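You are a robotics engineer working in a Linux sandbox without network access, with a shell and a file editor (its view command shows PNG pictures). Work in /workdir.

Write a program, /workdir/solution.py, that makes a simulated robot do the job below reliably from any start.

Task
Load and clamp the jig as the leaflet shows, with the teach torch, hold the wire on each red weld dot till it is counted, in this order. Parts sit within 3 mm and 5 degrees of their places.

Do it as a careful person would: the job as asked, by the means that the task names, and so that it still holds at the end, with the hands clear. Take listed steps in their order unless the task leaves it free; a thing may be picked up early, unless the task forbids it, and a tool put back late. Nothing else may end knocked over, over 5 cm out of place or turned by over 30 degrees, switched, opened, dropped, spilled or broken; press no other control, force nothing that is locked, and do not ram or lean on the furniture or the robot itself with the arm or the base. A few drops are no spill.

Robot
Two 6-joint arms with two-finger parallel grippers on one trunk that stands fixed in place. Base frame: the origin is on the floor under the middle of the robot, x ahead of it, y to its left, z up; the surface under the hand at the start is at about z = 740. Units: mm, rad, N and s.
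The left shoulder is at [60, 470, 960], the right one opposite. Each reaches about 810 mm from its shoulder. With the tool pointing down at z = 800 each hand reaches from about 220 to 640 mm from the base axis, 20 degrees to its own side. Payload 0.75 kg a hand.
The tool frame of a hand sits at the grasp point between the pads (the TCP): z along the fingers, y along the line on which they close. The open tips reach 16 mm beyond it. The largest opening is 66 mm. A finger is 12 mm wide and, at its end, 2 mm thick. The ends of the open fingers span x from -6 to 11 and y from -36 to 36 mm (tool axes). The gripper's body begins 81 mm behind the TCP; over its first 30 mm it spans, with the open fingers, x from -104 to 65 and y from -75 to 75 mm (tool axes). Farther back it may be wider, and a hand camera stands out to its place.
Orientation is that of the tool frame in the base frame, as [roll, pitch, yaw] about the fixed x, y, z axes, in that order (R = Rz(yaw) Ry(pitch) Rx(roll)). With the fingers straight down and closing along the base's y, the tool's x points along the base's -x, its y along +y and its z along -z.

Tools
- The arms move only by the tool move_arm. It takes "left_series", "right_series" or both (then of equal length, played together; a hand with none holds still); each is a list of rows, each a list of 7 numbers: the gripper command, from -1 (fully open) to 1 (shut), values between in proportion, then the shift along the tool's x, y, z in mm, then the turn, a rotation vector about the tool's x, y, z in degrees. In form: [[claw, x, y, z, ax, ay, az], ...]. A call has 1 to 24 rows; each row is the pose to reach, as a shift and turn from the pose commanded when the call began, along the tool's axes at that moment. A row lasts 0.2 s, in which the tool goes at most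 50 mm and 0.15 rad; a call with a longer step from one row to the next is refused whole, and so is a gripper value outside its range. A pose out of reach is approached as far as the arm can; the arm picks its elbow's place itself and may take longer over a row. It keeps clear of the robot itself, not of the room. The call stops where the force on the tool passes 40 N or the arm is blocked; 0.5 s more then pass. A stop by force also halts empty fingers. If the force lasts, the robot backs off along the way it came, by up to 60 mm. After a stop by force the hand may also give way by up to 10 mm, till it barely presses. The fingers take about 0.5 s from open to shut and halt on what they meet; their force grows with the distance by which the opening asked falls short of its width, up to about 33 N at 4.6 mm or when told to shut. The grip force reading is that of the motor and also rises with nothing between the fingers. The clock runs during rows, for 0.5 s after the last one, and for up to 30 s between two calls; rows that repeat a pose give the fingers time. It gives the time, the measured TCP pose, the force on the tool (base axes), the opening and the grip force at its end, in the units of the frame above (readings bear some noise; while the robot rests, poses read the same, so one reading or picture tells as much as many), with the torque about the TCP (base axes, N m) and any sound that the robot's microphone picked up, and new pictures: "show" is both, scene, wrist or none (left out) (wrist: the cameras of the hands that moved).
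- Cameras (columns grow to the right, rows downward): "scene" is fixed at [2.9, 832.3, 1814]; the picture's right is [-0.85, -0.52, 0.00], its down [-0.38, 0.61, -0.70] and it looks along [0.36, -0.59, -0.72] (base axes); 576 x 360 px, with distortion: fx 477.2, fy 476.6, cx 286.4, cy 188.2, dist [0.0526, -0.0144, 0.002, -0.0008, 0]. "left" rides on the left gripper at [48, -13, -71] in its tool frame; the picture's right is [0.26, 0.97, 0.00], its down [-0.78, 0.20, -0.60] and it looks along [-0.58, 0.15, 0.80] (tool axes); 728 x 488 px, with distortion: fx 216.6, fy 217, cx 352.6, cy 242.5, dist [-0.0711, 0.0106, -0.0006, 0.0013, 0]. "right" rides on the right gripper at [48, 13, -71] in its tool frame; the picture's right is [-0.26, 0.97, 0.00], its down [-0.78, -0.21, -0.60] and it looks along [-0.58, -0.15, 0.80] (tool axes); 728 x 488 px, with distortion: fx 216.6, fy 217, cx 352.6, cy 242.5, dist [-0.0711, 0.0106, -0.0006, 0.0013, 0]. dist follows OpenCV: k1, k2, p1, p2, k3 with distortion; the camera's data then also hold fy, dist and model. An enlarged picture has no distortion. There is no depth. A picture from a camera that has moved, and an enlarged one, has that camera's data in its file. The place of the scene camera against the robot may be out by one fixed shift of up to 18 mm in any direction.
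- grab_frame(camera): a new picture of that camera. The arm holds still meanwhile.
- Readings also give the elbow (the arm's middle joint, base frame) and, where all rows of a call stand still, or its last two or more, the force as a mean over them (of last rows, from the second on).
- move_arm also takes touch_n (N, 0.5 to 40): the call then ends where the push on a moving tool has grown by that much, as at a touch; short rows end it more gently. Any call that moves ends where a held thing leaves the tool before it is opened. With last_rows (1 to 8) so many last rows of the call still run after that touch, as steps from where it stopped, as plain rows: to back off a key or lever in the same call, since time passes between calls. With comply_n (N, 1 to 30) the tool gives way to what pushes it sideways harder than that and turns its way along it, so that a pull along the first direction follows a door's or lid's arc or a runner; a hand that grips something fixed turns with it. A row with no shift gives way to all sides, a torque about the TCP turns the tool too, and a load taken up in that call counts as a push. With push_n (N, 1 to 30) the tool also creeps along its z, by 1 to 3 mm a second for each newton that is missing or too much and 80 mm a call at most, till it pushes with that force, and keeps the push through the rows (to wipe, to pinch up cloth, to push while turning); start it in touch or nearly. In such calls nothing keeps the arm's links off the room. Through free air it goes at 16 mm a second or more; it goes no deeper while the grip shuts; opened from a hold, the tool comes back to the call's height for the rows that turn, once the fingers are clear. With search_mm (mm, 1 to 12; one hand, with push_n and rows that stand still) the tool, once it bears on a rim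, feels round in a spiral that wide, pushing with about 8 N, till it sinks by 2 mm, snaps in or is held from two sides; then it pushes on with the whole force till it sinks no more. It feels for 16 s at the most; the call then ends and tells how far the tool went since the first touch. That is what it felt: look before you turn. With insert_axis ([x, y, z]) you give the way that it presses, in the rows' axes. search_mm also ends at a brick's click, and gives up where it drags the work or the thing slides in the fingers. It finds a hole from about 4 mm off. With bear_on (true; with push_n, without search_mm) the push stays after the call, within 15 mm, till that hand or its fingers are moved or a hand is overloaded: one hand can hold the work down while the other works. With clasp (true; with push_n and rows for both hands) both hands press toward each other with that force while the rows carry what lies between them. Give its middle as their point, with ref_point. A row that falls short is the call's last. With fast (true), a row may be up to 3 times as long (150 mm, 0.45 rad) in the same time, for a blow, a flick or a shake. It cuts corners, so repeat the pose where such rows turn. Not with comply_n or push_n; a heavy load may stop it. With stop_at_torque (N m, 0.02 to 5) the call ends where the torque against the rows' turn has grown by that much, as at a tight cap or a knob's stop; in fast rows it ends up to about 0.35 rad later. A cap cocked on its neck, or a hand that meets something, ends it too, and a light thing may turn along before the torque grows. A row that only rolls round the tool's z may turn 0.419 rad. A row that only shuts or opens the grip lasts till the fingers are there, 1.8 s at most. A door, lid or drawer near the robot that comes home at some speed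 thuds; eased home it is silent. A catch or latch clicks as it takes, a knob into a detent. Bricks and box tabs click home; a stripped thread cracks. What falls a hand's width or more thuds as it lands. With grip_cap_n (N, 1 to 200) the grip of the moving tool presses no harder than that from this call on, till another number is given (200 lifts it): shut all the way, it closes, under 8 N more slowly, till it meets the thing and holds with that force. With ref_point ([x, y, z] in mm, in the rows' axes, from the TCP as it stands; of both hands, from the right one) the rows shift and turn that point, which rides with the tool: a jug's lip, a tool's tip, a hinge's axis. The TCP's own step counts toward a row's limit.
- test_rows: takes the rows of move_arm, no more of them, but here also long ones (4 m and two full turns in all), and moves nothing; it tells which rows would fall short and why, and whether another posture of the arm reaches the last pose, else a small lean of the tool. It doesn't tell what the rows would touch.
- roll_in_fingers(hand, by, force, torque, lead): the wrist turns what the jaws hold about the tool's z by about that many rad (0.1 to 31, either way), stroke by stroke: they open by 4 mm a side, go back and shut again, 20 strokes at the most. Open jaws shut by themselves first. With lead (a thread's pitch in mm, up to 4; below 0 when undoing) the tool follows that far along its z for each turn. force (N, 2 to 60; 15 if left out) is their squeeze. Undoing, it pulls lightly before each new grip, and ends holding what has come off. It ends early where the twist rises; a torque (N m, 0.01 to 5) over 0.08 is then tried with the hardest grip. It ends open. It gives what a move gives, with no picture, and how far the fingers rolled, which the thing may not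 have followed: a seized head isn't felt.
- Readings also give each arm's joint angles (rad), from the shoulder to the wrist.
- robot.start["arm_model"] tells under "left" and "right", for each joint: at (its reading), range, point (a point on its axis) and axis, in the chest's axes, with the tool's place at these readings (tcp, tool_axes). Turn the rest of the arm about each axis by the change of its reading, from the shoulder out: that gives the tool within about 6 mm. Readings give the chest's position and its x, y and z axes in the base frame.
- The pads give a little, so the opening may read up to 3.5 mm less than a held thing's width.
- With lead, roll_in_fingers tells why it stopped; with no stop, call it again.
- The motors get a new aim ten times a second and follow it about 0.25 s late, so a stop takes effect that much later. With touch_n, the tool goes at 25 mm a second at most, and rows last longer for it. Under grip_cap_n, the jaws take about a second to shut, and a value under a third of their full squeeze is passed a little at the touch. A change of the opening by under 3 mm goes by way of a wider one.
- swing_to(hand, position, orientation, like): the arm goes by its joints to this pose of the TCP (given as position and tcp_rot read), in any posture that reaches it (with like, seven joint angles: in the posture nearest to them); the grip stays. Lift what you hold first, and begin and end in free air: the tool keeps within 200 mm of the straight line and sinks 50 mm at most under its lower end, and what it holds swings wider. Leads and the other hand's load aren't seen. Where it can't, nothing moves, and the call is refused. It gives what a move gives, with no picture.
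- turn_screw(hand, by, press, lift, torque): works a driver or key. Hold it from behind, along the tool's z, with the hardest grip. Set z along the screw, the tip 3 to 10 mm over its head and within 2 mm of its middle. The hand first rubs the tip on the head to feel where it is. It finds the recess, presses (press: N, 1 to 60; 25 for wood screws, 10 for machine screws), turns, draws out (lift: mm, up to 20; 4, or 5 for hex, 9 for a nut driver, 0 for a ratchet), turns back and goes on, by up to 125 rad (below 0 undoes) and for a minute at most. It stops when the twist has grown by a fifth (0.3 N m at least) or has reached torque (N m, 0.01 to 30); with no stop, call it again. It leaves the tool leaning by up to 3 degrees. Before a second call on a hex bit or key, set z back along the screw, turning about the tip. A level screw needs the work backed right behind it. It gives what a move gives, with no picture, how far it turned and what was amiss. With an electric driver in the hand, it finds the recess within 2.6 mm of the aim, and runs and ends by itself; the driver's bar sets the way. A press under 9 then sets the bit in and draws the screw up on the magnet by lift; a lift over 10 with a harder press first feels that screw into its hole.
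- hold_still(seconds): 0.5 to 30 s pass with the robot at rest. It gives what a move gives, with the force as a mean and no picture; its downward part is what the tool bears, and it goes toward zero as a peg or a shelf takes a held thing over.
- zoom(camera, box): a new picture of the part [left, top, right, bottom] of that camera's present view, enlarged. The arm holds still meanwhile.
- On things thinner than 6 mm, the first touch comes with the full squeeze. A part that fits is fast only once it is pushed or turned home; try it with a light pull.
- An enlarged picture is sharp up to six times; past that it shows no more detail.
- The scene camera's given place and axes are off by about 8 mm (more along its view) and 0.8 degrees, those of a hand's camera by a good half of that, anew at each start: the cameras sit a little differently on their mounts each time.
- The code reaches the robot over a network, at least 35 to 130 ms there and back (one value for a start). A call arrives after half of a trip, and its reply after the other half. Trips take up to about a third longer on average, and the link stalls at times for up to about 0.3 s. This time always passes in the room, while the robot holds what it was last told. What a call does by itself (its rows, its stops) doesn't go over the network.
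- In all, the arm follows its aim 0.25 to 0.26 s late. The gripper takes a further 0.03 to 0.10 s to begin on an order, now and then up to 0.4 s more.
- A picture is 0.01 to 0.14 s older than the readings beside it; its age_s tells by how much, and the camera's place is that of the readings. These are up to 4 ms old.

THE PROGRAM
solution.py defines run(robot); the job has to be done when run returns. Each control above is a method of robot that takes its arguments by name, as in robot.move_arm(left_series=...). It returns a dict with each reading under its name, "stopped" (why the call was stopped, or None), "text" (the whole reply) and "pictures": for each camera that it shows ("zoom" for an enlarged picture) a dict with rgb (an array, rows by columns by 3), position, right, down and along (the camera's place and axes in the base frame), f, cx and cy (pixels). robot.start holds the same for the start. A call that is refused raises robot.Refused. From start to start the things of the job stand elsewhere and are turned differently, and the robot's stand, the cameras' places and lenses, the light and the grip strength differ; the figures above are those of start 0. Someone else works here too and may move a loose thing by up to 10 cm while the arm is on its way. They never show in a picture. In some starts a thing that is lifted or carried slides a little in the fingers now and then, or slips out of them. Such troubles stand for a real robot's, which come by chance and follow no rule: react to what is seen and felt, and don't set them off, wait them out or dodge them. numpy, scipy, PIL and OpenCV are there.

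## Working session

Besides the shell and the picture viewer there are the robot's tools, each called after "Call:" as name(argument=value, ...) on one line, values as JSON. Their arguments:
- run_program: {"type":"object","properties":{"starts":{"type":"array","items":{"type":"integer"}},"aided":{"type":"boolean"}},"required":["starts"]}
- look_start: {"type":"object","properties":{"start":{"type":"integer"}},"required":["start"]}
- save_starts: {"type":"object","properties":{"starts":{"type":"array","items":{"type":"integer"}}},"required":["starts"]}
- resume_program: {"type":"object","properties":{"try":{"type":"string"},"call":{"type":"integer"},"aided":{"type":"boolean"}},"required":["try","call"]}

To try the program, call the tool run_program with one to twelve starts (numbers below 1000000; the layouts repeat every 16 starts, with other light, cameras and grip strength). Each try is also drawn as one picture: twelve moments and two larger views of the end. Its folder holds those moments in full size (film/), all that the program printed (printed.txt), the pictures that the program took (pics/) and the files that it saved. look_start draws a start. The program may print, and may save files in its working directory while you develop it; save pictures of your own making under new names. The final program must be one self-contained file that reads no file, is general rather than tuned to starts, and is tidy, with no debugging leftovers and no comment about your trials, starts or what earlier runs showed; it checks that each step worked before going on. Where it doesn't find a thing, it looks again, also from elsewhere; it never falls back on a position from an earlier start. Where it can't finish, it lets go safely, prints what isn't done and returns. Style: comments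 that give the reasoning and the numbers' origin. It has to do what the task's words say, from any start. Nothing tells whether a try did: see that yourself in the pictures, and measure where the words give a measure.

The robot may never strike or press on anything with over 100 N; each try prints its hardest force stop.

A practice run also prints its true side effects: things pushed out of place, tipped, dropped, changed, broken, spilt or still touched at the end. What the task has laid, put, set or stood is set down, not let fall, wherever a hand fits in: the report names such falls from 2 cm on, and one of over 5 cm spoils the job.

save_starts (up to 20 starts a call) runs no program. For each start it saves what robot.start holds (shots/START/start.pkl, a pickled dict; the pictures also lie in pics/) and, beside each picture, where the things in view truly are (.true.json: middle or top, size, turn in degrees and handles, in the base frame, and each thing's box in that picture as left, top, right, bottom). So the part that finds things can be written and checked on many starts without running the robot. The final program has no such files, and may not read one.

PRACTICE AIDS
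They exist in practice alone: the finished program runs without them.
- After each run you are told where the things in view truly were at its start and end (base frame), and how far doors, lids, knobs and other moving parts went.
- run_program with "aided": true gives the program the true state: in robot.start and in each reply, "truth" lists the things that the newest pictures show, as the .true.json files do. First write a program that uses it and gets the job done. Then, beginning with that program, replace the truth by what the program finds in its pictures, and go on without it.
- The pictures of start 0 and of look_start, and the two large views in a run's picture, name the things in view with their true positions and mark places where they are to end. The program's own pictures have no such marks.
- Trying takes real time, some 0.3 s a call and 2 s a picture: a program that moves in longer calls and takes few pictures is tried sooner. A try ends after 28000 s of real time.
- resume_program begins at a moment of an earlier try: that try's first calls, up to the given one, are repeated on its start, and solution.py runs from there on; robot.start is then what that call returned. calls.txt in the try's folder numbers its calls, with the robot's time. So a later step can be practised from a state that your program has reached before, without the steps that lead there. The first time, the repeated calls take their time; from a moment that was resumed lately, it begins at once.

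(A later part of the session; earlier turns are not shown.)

View /workdir/v/a.png

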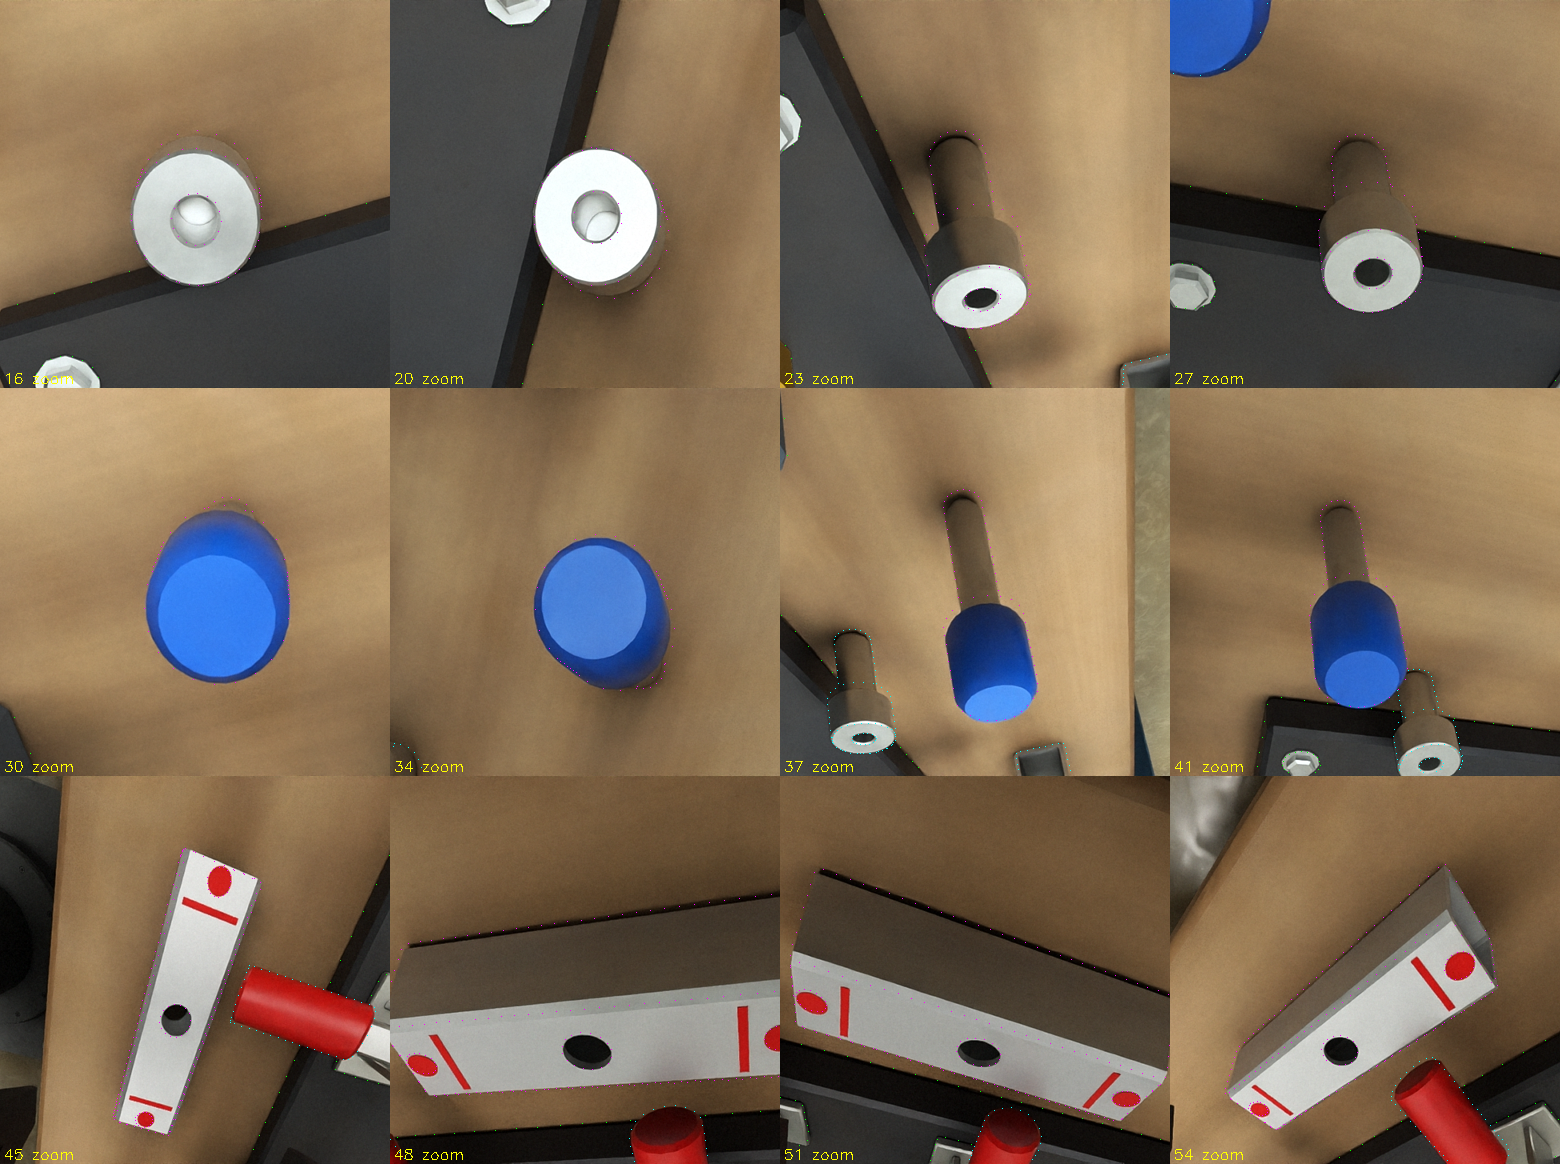

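View /workdir/v/b.png

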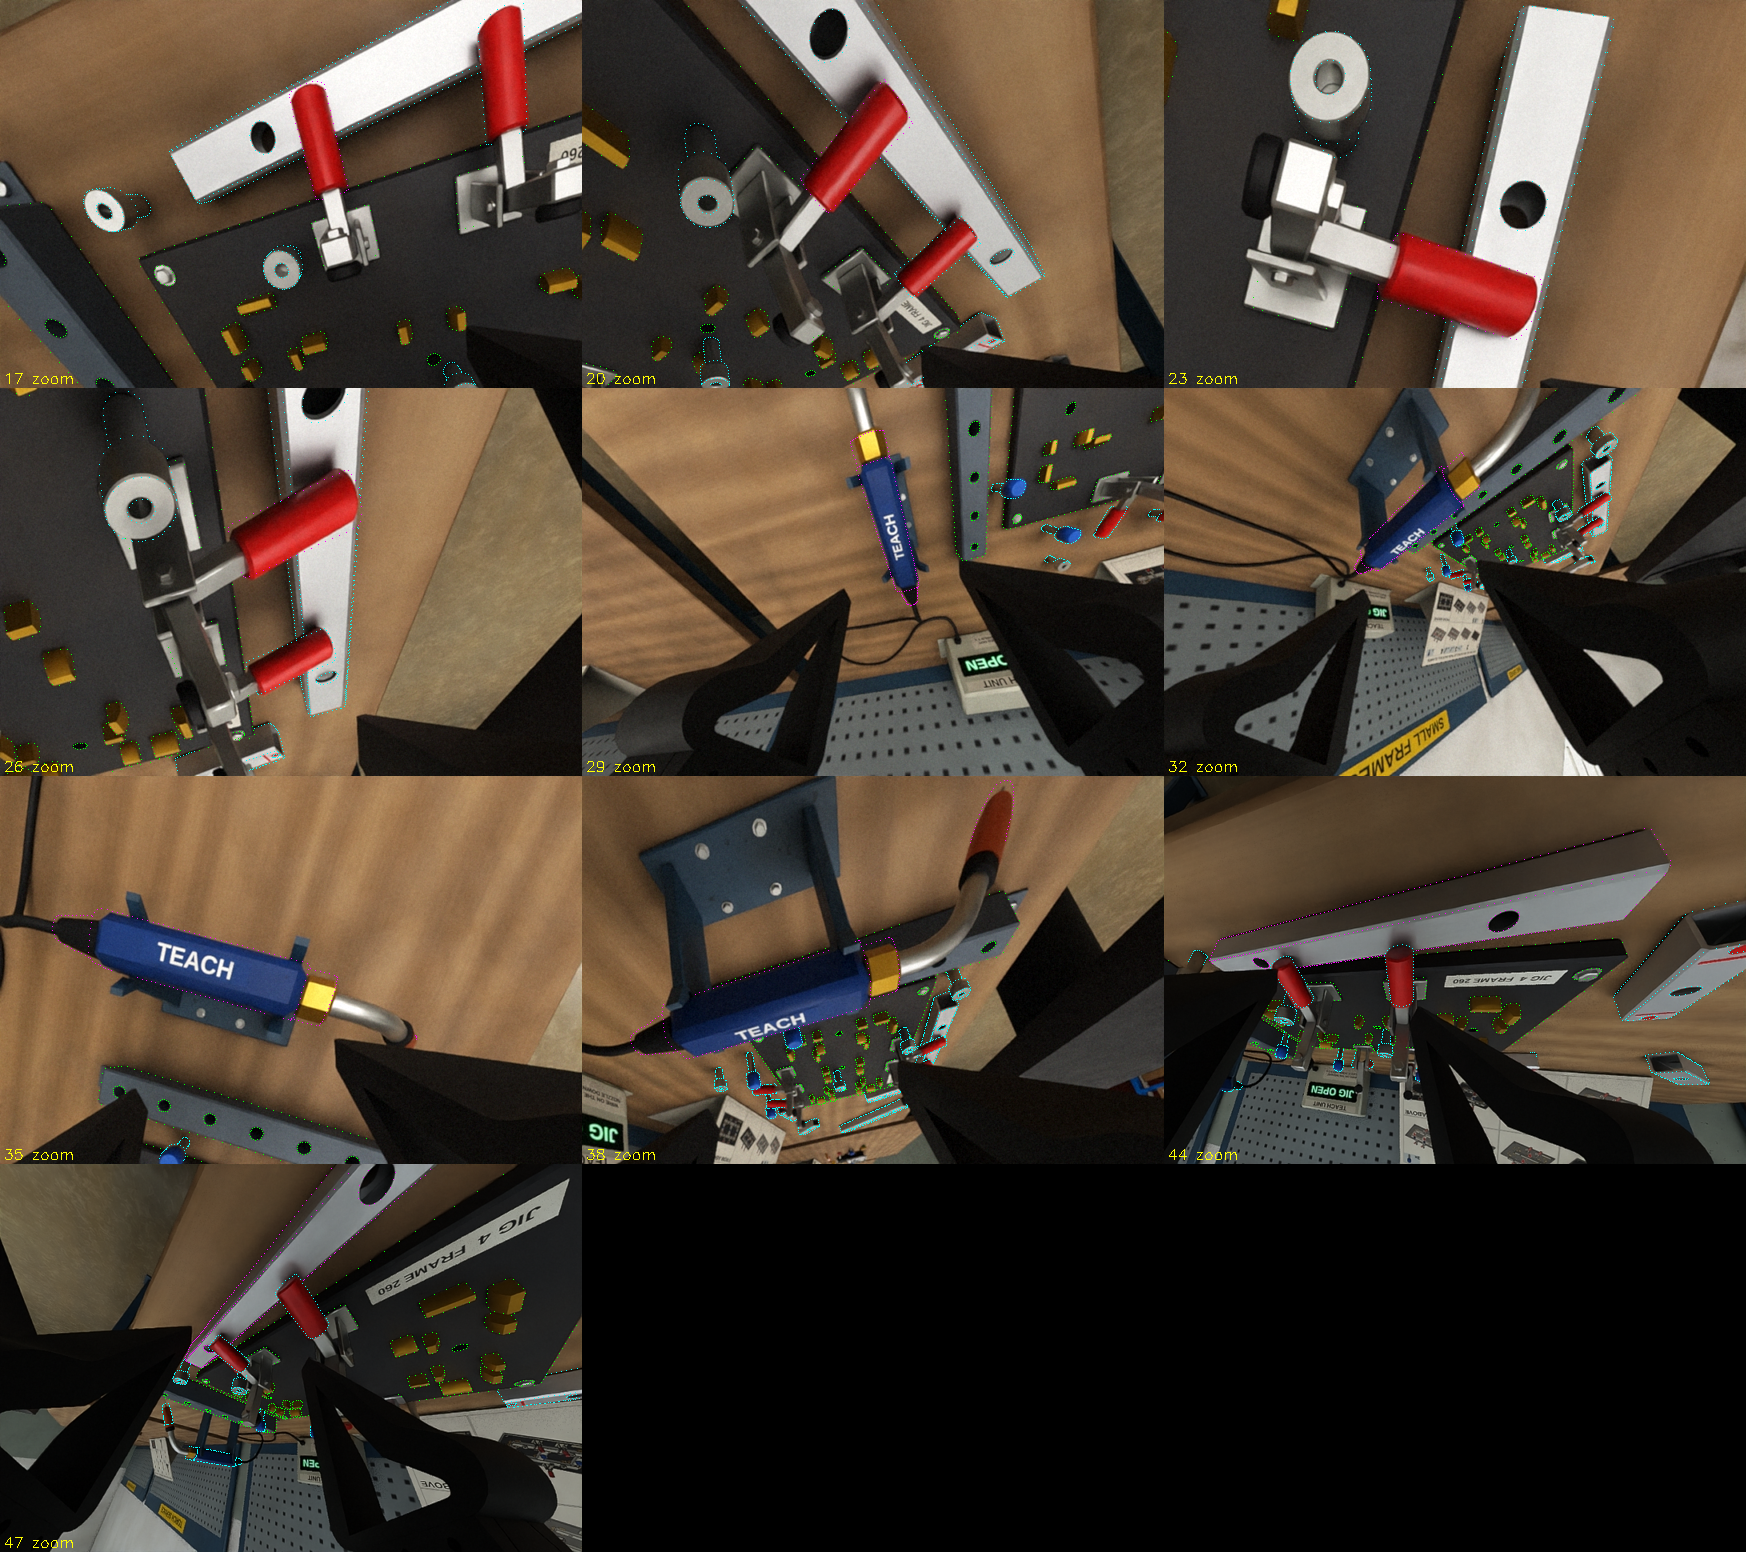

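```bash
cd /workdir && ls -la . src dev runs && wc -l src/*.py dev/*.py
```

```text
.:
total 100
drwxr-xr-x  9 agent agent  4096 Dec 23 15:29 .
drwxr-xr-x 22 root  root   4096 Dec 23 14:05 ..
drwxr-xr-x  2 agent agent  4096 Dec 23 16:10 dev
-rw-r--r--  1 agent agent     0 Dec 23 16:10 log.txt
drwxr-xr-x  2 agent agent  4096 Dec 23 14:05 pics
drwxr-xr-x 19 agent agent  4096 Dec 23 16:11 runs
-rw-r--r--  1 agent agent   816 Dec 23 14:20 sheet.py
drwxr-xr-x 18 agent agent  4096 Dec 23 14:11 shots
-rw-r--r--  1 agent agent 56548 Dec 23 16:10 solution.py
drwxr-xr-x  2 agent agent  4096 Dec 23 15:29 src
drwxr-xr-x  3 agent agent  4096 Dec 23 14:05 start0
drwxr-xr-x  2 agent agent  4096 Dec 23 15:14 v

dev:
total 564
drwxr-xr-x 2 agent agent   4096 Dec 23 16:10 .
drwxr-xr-x 9 agent agent   4096 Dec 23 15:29 ..
-rw-r--r-- 1 agent agent   3770 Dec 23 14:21 base.py
-rw-r--r-- 1 agent agent   1527 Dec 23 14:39 cam.py
-rw-r--r-- 1 agent agent   2288 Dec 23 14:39 cams.pkl
-rw-r--r-- 1 agent agent   4733 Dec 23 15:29 exp1.py
-rw-r--r-- 1 agent agent    465 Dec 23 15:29 exp1_run.py
-rw-r--r-- 1 agent agent   3098 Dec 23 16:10 exp2_run.py
-rw-r--r-- 1 agent agent   2275 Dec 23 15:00 fitarm.py
-rw-r--r-- 1 agent agent   3781 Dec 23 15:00 fitbench.py
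-rw-r--r-- 1 agent agent   3212 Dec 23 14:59 fitfinger.py
-rw-r--r-- 1 agent agent   4008 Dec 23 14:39 fitjig.py
-rw-r--r-- 1 agent agent   1285 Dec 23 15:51 harness.py
-rw-r--r-- 1 agent agent   1864 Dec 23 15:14 layouts.py
-rwxr-xr-x 1 agent agent    527 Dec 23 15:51 lg
-rw-r--r-- 1 agent agent   2344 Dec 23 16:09 lib.py
-rw-r--r-- 1 agent agent   2132 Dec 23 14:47 meas.py
-rw-r--r-- 1 agent agent 126002 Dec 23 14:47 poses.pkl
-rw-r--r-- 1 agent agent   2084 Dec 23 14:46 poses.py
-rw-r--r-- 1 agent agent 182471 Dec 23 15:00 poses2.pkl
-rw-r--r-- 1 agent agent 182505 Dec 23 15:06 poses3.pkl
-rw-r--r-- 1 agent agent    512 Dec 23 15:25 truth.py

runs:
total 76
drwxr-xr-x 19 agent agent 4096 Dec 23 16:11 .
drwxr-xr-x  9 agent agent 4096 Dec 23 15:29 ..
drwxr-xr-x  4 agent agent 4096 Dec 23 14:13 002_start0
drwxr-xr-x  4 agent agent 4096 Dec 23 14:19 003_start0
drwxr-xr-x  4 agent agent 4096 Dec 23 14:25 004_start11
drwxr-xr-x  4 agent agent 4096 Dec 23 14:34 005_start1
drwxr-xr-x  4 agent agent 4096 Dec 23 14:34 005_start2
drwxr-xr-x  4 agent agent 4096 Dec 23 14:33 005_start27
drwxr-xr-x  4 agent agent 4096 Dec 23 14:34 005_start3
drwxr-xr-x  4 agent agent 4096 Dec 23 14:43 006_start2
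drwxr-xr-x  4 agent agent 4096 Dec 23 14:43 006_start5
drwxr-xr-x  4 agent agent 4096 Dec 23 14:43 006_start7
drwxr-xr-x  4 agent agent 4096 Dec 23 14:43 006_start9
drwxr-xr-x  4 agent agent 4096 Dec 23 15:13 007_start10
drwxr-xr-x  4 agent agent 4096 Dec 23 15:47 008_start13
drwxr-xr-x  4 agent agent 4096 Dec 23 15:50 008_start7
drwxr-xr-x  4 agent agent 4096 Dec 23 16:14 009_start10
drwxr-xr-x  4 agent agent 4096 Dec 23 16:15 009_start7
drwxr-xr-x  4 agent agent 4096 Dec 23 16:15 009_start9

src:
total 64
drwxr-xr-x 2 agent agent  4096 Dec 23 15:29 .
drwxr-xr-x 9 agent agent  4096 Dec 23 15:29 ..
-rw-r--r-- 1 agent agent  6947 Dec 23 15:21 p1_geometry.py
-rw-r--r-- 1 agent agent  6336 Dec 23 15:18 p2_models.py
-rw-r--r-- 1 agent agent 12103 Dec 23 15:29 p3_vision.py
-rw-r--r-- 1 agent agent 11157 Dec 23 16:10 p4_arm.py
-rw-r--r-- 1 agent agent  5370 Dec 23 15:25 p5_plan.py
-rw-r--r-- 1 agent agent  5007 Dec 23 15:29 p6_cell.py
  190 src/p1_geometry.py
  125 src/p2_models.py
  249 src/p3_vision.py
  214 src/p4_arm.py
  107 src/p5_plan.py
  105 src/p6_cell.py
   61 dev/base.py
   26 dev/cam.py
   55 dev/exp1.py
   10 dev/exp1_run.py
   44 dev/exp2_run.py
   30 dev/fitarm.py
   53 dev/fitbench.py
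   45 dev/fitfinger.py
   71 dev/fitjig.py
   22 dev/harness.py
   29 dev/layouts.py
   41 dev/lib.py
   27 dev/meas.py
   29 dev/poses.py
    6 dev/truth.py
 1539 total
```

```bash
cd /workdir && cat src/p1_geometry.py src/p2_models.py
```

```text
"""Load and clamp the weld jig, then teach its four weld dots with the torch.

The leaflet's order is: two rails, three cross tubes (marked ones at the ends, marks up),
three pins, four bushes, four clamps. The teach unit adds: wire on the dot, nozzle down, 1 s.

The arms' readings are degrees off, but the fits are half a millimetre. So all work is done in
the jig's frame: each hand picture is matched to a model of the jig, which calibrates the arm
as it goes, and each part is measured before it is gripped and again in the fingers.

Units are mm and degrees. A pose is a 4 x 4 matrix. The jig's frame has its origin on the floor
under the middle of the plate, x away from the robot, y along the rails.
"""
import copy
import itertools

import cv2
import numpy as np
from scipy.optimize import least_squares
from scipy.spatial import ConvexHull
from scipy.spatial.transform import Rotation


# ------------------------------------------------------------------ poses and solids

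def shift(x=0.0, y=0.0, z=0.0):
    """A pose, or an array of poses for arrays of numbers; so with turn."""
    T = np.zeros(np.broadcast(x, y, z).shape + (4, 4)) + np.eye(4)
    T[..., 0, 3], T[..., 1, 3], T[..., 2, 3] = x, y, z
    return T


def turn(axis, degrees):
    i, j = {'x': (1, 2), 'y': (2, 0), 'z': (0, 1)}[axis]
    T = np.zeros(np.shape(degrees) + (4, 4)) + np.eye(4)
    T[..., i, i] = T[..., j, j] = np.cos(np.radians(degrees))
    T[..., j, i] = np.sin(np.radians(degrees))
    T[..., i, j] = -T[..., j, i]
    return T


inverse = np.linalg.inv


def carry(T, points):
    return np.asarray(points, float) @ T[:3, :3].T + T[:3, 3]


def to_pose(step):
    """The pose of six numbers: a shift, then a rotation vector."""
    T = shift(*step[:3])
    T[:3, :3] = cv2.Rodrigues(np.radians(np.array(step[3:], float)))[0]
    return T


def to_step(T):
    return np.r_[T[:3, 3], Rotation.from_matrix(T[:3, :3]).as_rotvec(degrees=True)]


def length(v):
    return np.linalg.norm(v, axis=-1)


def unit(v):
    return v / (length(v)[..., None] + 1e-12)


def heading(v):
    return np.degrees(np.arctan2(v[..., 1], v[..., 0]))


def tilt(v):
    """The angle of a unit vector from straight up."""
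    return np.degrees(np.arccos(np.clip(v[..., 2], -1, 1)))


def combinations(*values):
    """One array for each list of values, which together run through all their combinations."""
    return np.array(np.meshgrid(*values, indexing='ij'), float).reshape(len(values), -1)


# A tone weighs red, green and blue so that a material stands above what is around it.
# Bare metal mirrors its surroundings and has no tone: any change of colour may be its edge.
METAL = (0, 0, 0)
BRASS = (0.6, 0.6, -1.2)
DARK = (-0.8, -0.5, -0.2)
BLUE = (-0.8, -0.3, 1.1)
RED = (0.9, -1.3, 0.3)
SLATE = (-1.0, -0.2, 0.7)
PALE = (-0.2, 0.3, 0.9)


class Solid:
    """A convex body: an obstacle, a thing that hides others and, given a tone, an outline.

    An outline is an array of samples along edges, each of five vectors: the point, the edge's
    direction, the normals of the two faces that meet there, and the tone.
    """

    def __init__(self, corners, tone=None, spacing=5.0):
        corners = np.array(corners, float)
        hull = ConvexHull(corners)
        self.planes = np.unique(hull.equations.round(5) + 0.0, axis=0)
        samples = []
        for i, k in itertools.product(range(len(hull.simplices)), range(3)):
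            j = hull.neighbors[i, k]
            one, other = hull.equations[[i, j], :3]
            if i < j and one @ other < 0.9999:
                a, b = corners[np.delete(hull.simplices[i], k)]
                n = max(1, round(length(b - a) / spacing))
                samples += [(a + (b - a) * (s + 0.5) / n, unit(b - a), one, other, tone or METAL)
                            for s in range(n)]
        samples = np.array(samples, float)
        self.outline = samples if tone else samples[:0]
        points = np.r_[corners, samples[:, 0]]
        self.points = points[np.unique(points // (0.8 * spacing), axis=0, return_index=True)[1]]
        self.low, self.high = corners.min(0), corners.max(0)

    def moved(self, T):
        new = copy.copy(self)
        new.points, new.planes = carry(T, self.points), self.planes @ inverse(T)
        new.low, new.high = new.points.min(0), new.points.max(0)
        if len(self.outline):
            new.outline = carry_outline(T, self.outline)
        return new

    def distance(self, points):
        """Signed; too small beside corners, which errs on the safe side."""
        return (points @ self.planes[:, :3].T + self.planes[:, 3]).max(-1)

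    def hides(self, points, eye):
        """Which points lie behind the body. It is shrunk a little so as not to hide itself."""
        rays, hidden = points - eye, np.zeros(len(points), bool)
        offset, radius = (self.low + self.high) / 2 - eye, length(self.high - self.low) / 2
        near = offset @ offset - (rays @ offset) ** 2 / (rays ** 2).sum(1) < radius ** 2
        rate = rays[near] @ self.planes[:, :3].T + 1e-9
        cross = -(self.planes @ np.r_[eye, 1] + 0.25) / rate
        hidden[near] = (np.where(rate < 0, cross, 0).max(1, initial=0)
                        < np.where(rate > 0, cross, 1).min(1, initial=1))
        return hidden


def moved(solids, T):
    return [solid.moved(T) for solid in solids]


def clearance(ones, others, enough=20.0):
    """The least gap between two sets of solids, or `enough` if it is wider."""
    lows, highs = np.array([[s.low, s.high] for s in others]).reshape(-1, 2, 3).transpose(1, 0, 2)
    for one in ones:
        for i in np.flatnonzero(np.maximum(lows - one.high, one.low - highs).max(1) < max(enough, 0)):
            enough = min(enough, one.distance(others[i].points).min(),
                         others[i].distance(one.points).min())
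    return enough


def carry_outline(T, outline):
    out = outline.copy()
    out[:, :4] = outline[:, :4] @ T[:3, :3].T
    out[:, 0] += T[:3, 3]
    return out


def outline_of(solids, marks=()):
    return np.concatenate([solid.outline for solid in solids] + list(marks))


def box(xs, ys, zs, tone=None, spacing=5.0):
    return Solid(combinations(xs, ys, zs).T, tone, spacing)


def circle(n):
    angles = np.arange(n) * 2 * np.pi / n
    return np.c_[np.cos(angles), np.sin(angles), np.zeros(n)]


def turned(profile, tone=None):
    """A body of revolution about z, from (radius, z) pairs."""
    return Solid(np.concatenate([circle(20) * r + (0, 0, z) for r, z in profile]), tone, 2.5)


def mark(points, outward, tone):
    """The outline of a patch in a level face. Both normals point up and a hair outward."""
    outward = points * 0 + outward
    up = outward * 0.01 + (0, 0, 1)
    return np.stack([points, np.cross((0, 0, 1), outward), up, up, points * 0 + tone], 1)


def ring(centre, radius, tone):
    outward = circle(max(16, int(3 * radius)))
    return mark(outward * radius + centre, outward, tone)


# ------------------------------------------------------------------ the bench and its parts
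# All sizes were measured from calibrated close-up pictures.

TABLE, PLATE, FRAME = 740.0, 756.0, 781.0  # heights of the bench, the plate and the loaded frame
QUADRANTS = [(-1, 1), (-1, -1), (1, 1), (1, -1)]


def brass_stop(across_y, face, behind, middle, span, quadrant):
    """A stop 0.6 mm off a part's side, whose upper 8 mm slope back by 4 mm to lead the part in."""
    profile = [(0, 0), (0, 5.5), (4.1, 13.6), (8.8, 13.6), (8.8, 0)]
    corners = np.array([(face + behind * depth, middle + end * span / 2, PLATE + height)
                        for depth, height in profile for end in (-1, 1)])
    return Solid(corners[:, [1, 0, 2] if across_y else [0, 1, 2]] * (*quadrant, 1), BRASS)


STOPS = [brass_stop(*stop, quadrant) for quadrant in QUADRANTS for stop in [
    (False, 70.6, 1, 110, 22), (False, 44.4, -1, 82, 16), (True, 130.6, 1, 57.5, 18),
    (True, 130.6, 1, 31, 12), (True, 104.4, -1, 31, 12), (True, 13.1, 1, 31, 12)]]
BENCH_TOP = box((-215, 450), (-700, 700), (700, TABLE), spacing=200)
JIG_PLATE = box((-121.1, 121.1), (-174, 174), (TABLE, PLATE), DARK, 8)
FIXED = [BENCH_TOP, JIG_PLATE] + STOPS + [
    box((-164, 144), (-252, -217), (TABLE, 780), SLATE, 8),  # the empty peg rack
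    *[box((x * 85, x * 111.2), (y * 24.6, y * 59.4), (PLATE, 761.5), PALE) for x, y in QUADRANTS],
    *[box((x * 88, x * 108), (y * 31, y * 53), (761.5, 800)) for x, y in QUADRANTS],  # clamp cheeks
    box((-15, 115), (-375, -315), (TABLE, 745)),  # the torch's rest, and its two forks
    *[box((x - 4, x + 4), (-373, -317), (745, 862)) for x in (5, 100)],
    box((270, 370), (-235, -65), (TABLE, 875), spacing=15),  # the teach unit
    Solid([(x, y, z) for x, z in ((215, TABLE), (300, 1010), (415, 1010), (415, TABLE))
           for y in (65, 495)], spacing=15)]  # the leaflet
JIG_OUTLINE = outline_of(FIXED, [
    *[ring((45 * k - 10, -234.5, 780), 6, DARK) for k in range(-3, 4)],
    *[ring((0, y, PLATE), 5, DARK) for y in (-117.5, 0, 117.5)],
    *[ring((x * 107.9, y * 161.8, PLATE + 1), 6.4, PALE) for x, y in QUADRANTS]])


class Kind:
    """The shape of a movable thing, and its width between the fingers."""

    def __init__(self, name, width, solids, marks=()):
        self.name, self.width, self.solids = name, width, solids
        self.outline = outline_of(solids, marks)
        self.points = np.concatenate([solid.points for solid in solids])
        self.low, self.high = self.points.min(0), self.points.max(0)


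def bar_kind(name, half, marks):
    """A 25 mm square tube. Its frame lies at its middle, x along it, z through its holes."""
    section = [(a * y, b * z) for y, z in ((12.5, 11.2), (11.2, 12.5)) for a, b in QUADRANTS]
    body = Solid([(x, y, z) for x in (-half, half) for y, z in section], METAL, 3)
    along, across = np.arange(2 - half, half, 3), np.arange(-9, 10, 3)
    top = [mark(combinations(along, [side * 11.6], [12.5]).T, (0, side, 0), PALE) for side in (-1, 1)]
    top += [mark(combinations([end * half], across, [12.5]).T, (end, 0, 0), PALE) for end in (-1, 1)]
    return Kind(name, 25, [body], marks + top)


RAIL = bar_kind('rail', 130, [ring((x, 0, 12.5), 6.5, DARK) for x in (-82, 82)])
PLAIN = bar_kind('plain tube', 44.5, [ring((0, 0, 12.5), 5.5, DARK)])
MARKED = bar_kind('marked tube', 44.5, [ring((0, 0, 12.5), 5.5, DARK)]
                  + [ring((x, 0, 12.5), 3.5, RED) for x in (-40.5, 40.5)])
# A peg's frame lies under its head, z up its axis.
PIN = Kind('pin', 20, [turned([(10, 0), (10, 19.5), (7.5, 22)], BLUE),
                       turned([(5, -36), (5, 0)], METAL)])
BUSH = Kind('bush', 20, [turned([(10, 0), (10, 14)], METAL), turned([(6, -22), (6, 0)], METAL)],
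            [ring((0, 0, 14), 9.8, PALE), ring((0, 0, 14), 3.75, DARK)])
BARS, PEGS = (RAIL, PLAIN, MARKED), (PIN, BUSH)

# A clamp's lever is one rigid L. Its frame lies at the pivot: x along the bar, z up the handle.
LEVER = Kind('clamp', 17, [
    turned([(8.5, 26), (8.5, 66)], RED).moved(shift(x=-6)), box((-10, -2), (-4, 4), (0, 26)),
    box((-6, 46), (-4, 4), (-5, 6)), turned([(8.5, -11), (8.5, -5)]).moved(shift(x=40.5))])
LEVER_OPEN = 100


def lever_pose(quadrant, angle):
    x, y = quadrant
    return shift(98 * x, 42 * y, 792) @ turn('z', 90 + 90 * x) @ turn('y', -angle)


# The torch's frame lies in its handle, x toward the cable. The wire's z points back up the nozzle.
TORCH_AT_REST = shift(40, -345, 858)
WIRE = shift(-153.5, 0, -99) @ turn('y', 30)
TORCH = Kind('torch', 28, [
    Solid([(x, a * y, b * z) for x in (-45, 75) for y, z in ((14, 10), (9, 15))
           for a, b in QUADRANTS], BLUE, 3),
    turned([(14, -61), (14, -45)], BRASS).moved(turn('y', 90)),
    turned([(13, 75), (7, 103.5)], DARK).moved(turn('y', 90)),
    turned([(6, 7), (9, 25), (9, 55)], RED).moved(WIRE),
    Solid([(x, y, z) for y in (-8, 8) for x, z in (
        (-61, 8), (-61, -8), (-88, 5), (-112, -12), (-134, -47), (-118, -56))])])


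class Thing:
    """A movable thing where it is believed to be. `done` marks one that sits in its place."""

    def __init__(self, kind, pose):
        self.kind, self.done = kind, False
        self.put(pose)

    def put(self, pose):
        self.pose, self.place = pose, pose[:3, 3]
        self.solids = moved(self.kind.solids, pose)


# The hand, in the tool's frame. A finger's y counts from half the opening.
FINGER_TIPS = np.array([3.5, 0, 16])
FINGER = Solid([(x, y, z) for z, xs, ys in [
    (16.3, (-1.5, 8.4), (0, 1.8)), (-25, (-16, 17), (4, 19.6)), (-55, (-26, 32), (5, 26)),
    (-81, (-26, 30), (5, 26))] for x in xs for y in ys])
FINGER_END = Solid([(x, y, z) for z, xs, ys in [
    (16.8, (-1.5, 8.44), (0.08, 1.84)), (-25, (-15.95, 16.95), (3.96, 19.63))]
    for x in xs for y in ys], DARK, 1.5)
HAND_BODY = [box((-22, 22), (-77, 77), (-111, -81), spacing=10),  # the fingers' slide
             box((-32, 32), (-32, 32), (-235, -111), spacing=15),
             box((-112, -32), (-25, 25), (-135, -88), spacing=10),  # a bracket
             box((22, 68), (-26, 26), (-110, -73), spacing=10)]  # the camera


def finger_pair(finger, opening):
    return [finger.moved(np.diag([1, side, 1, 1]) @ shift(y=opening / 2)) for side in (-1, 1)]


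def hand_solids(opening):
    return finger_pair(FINGER, opening) + HAND_BODY
```

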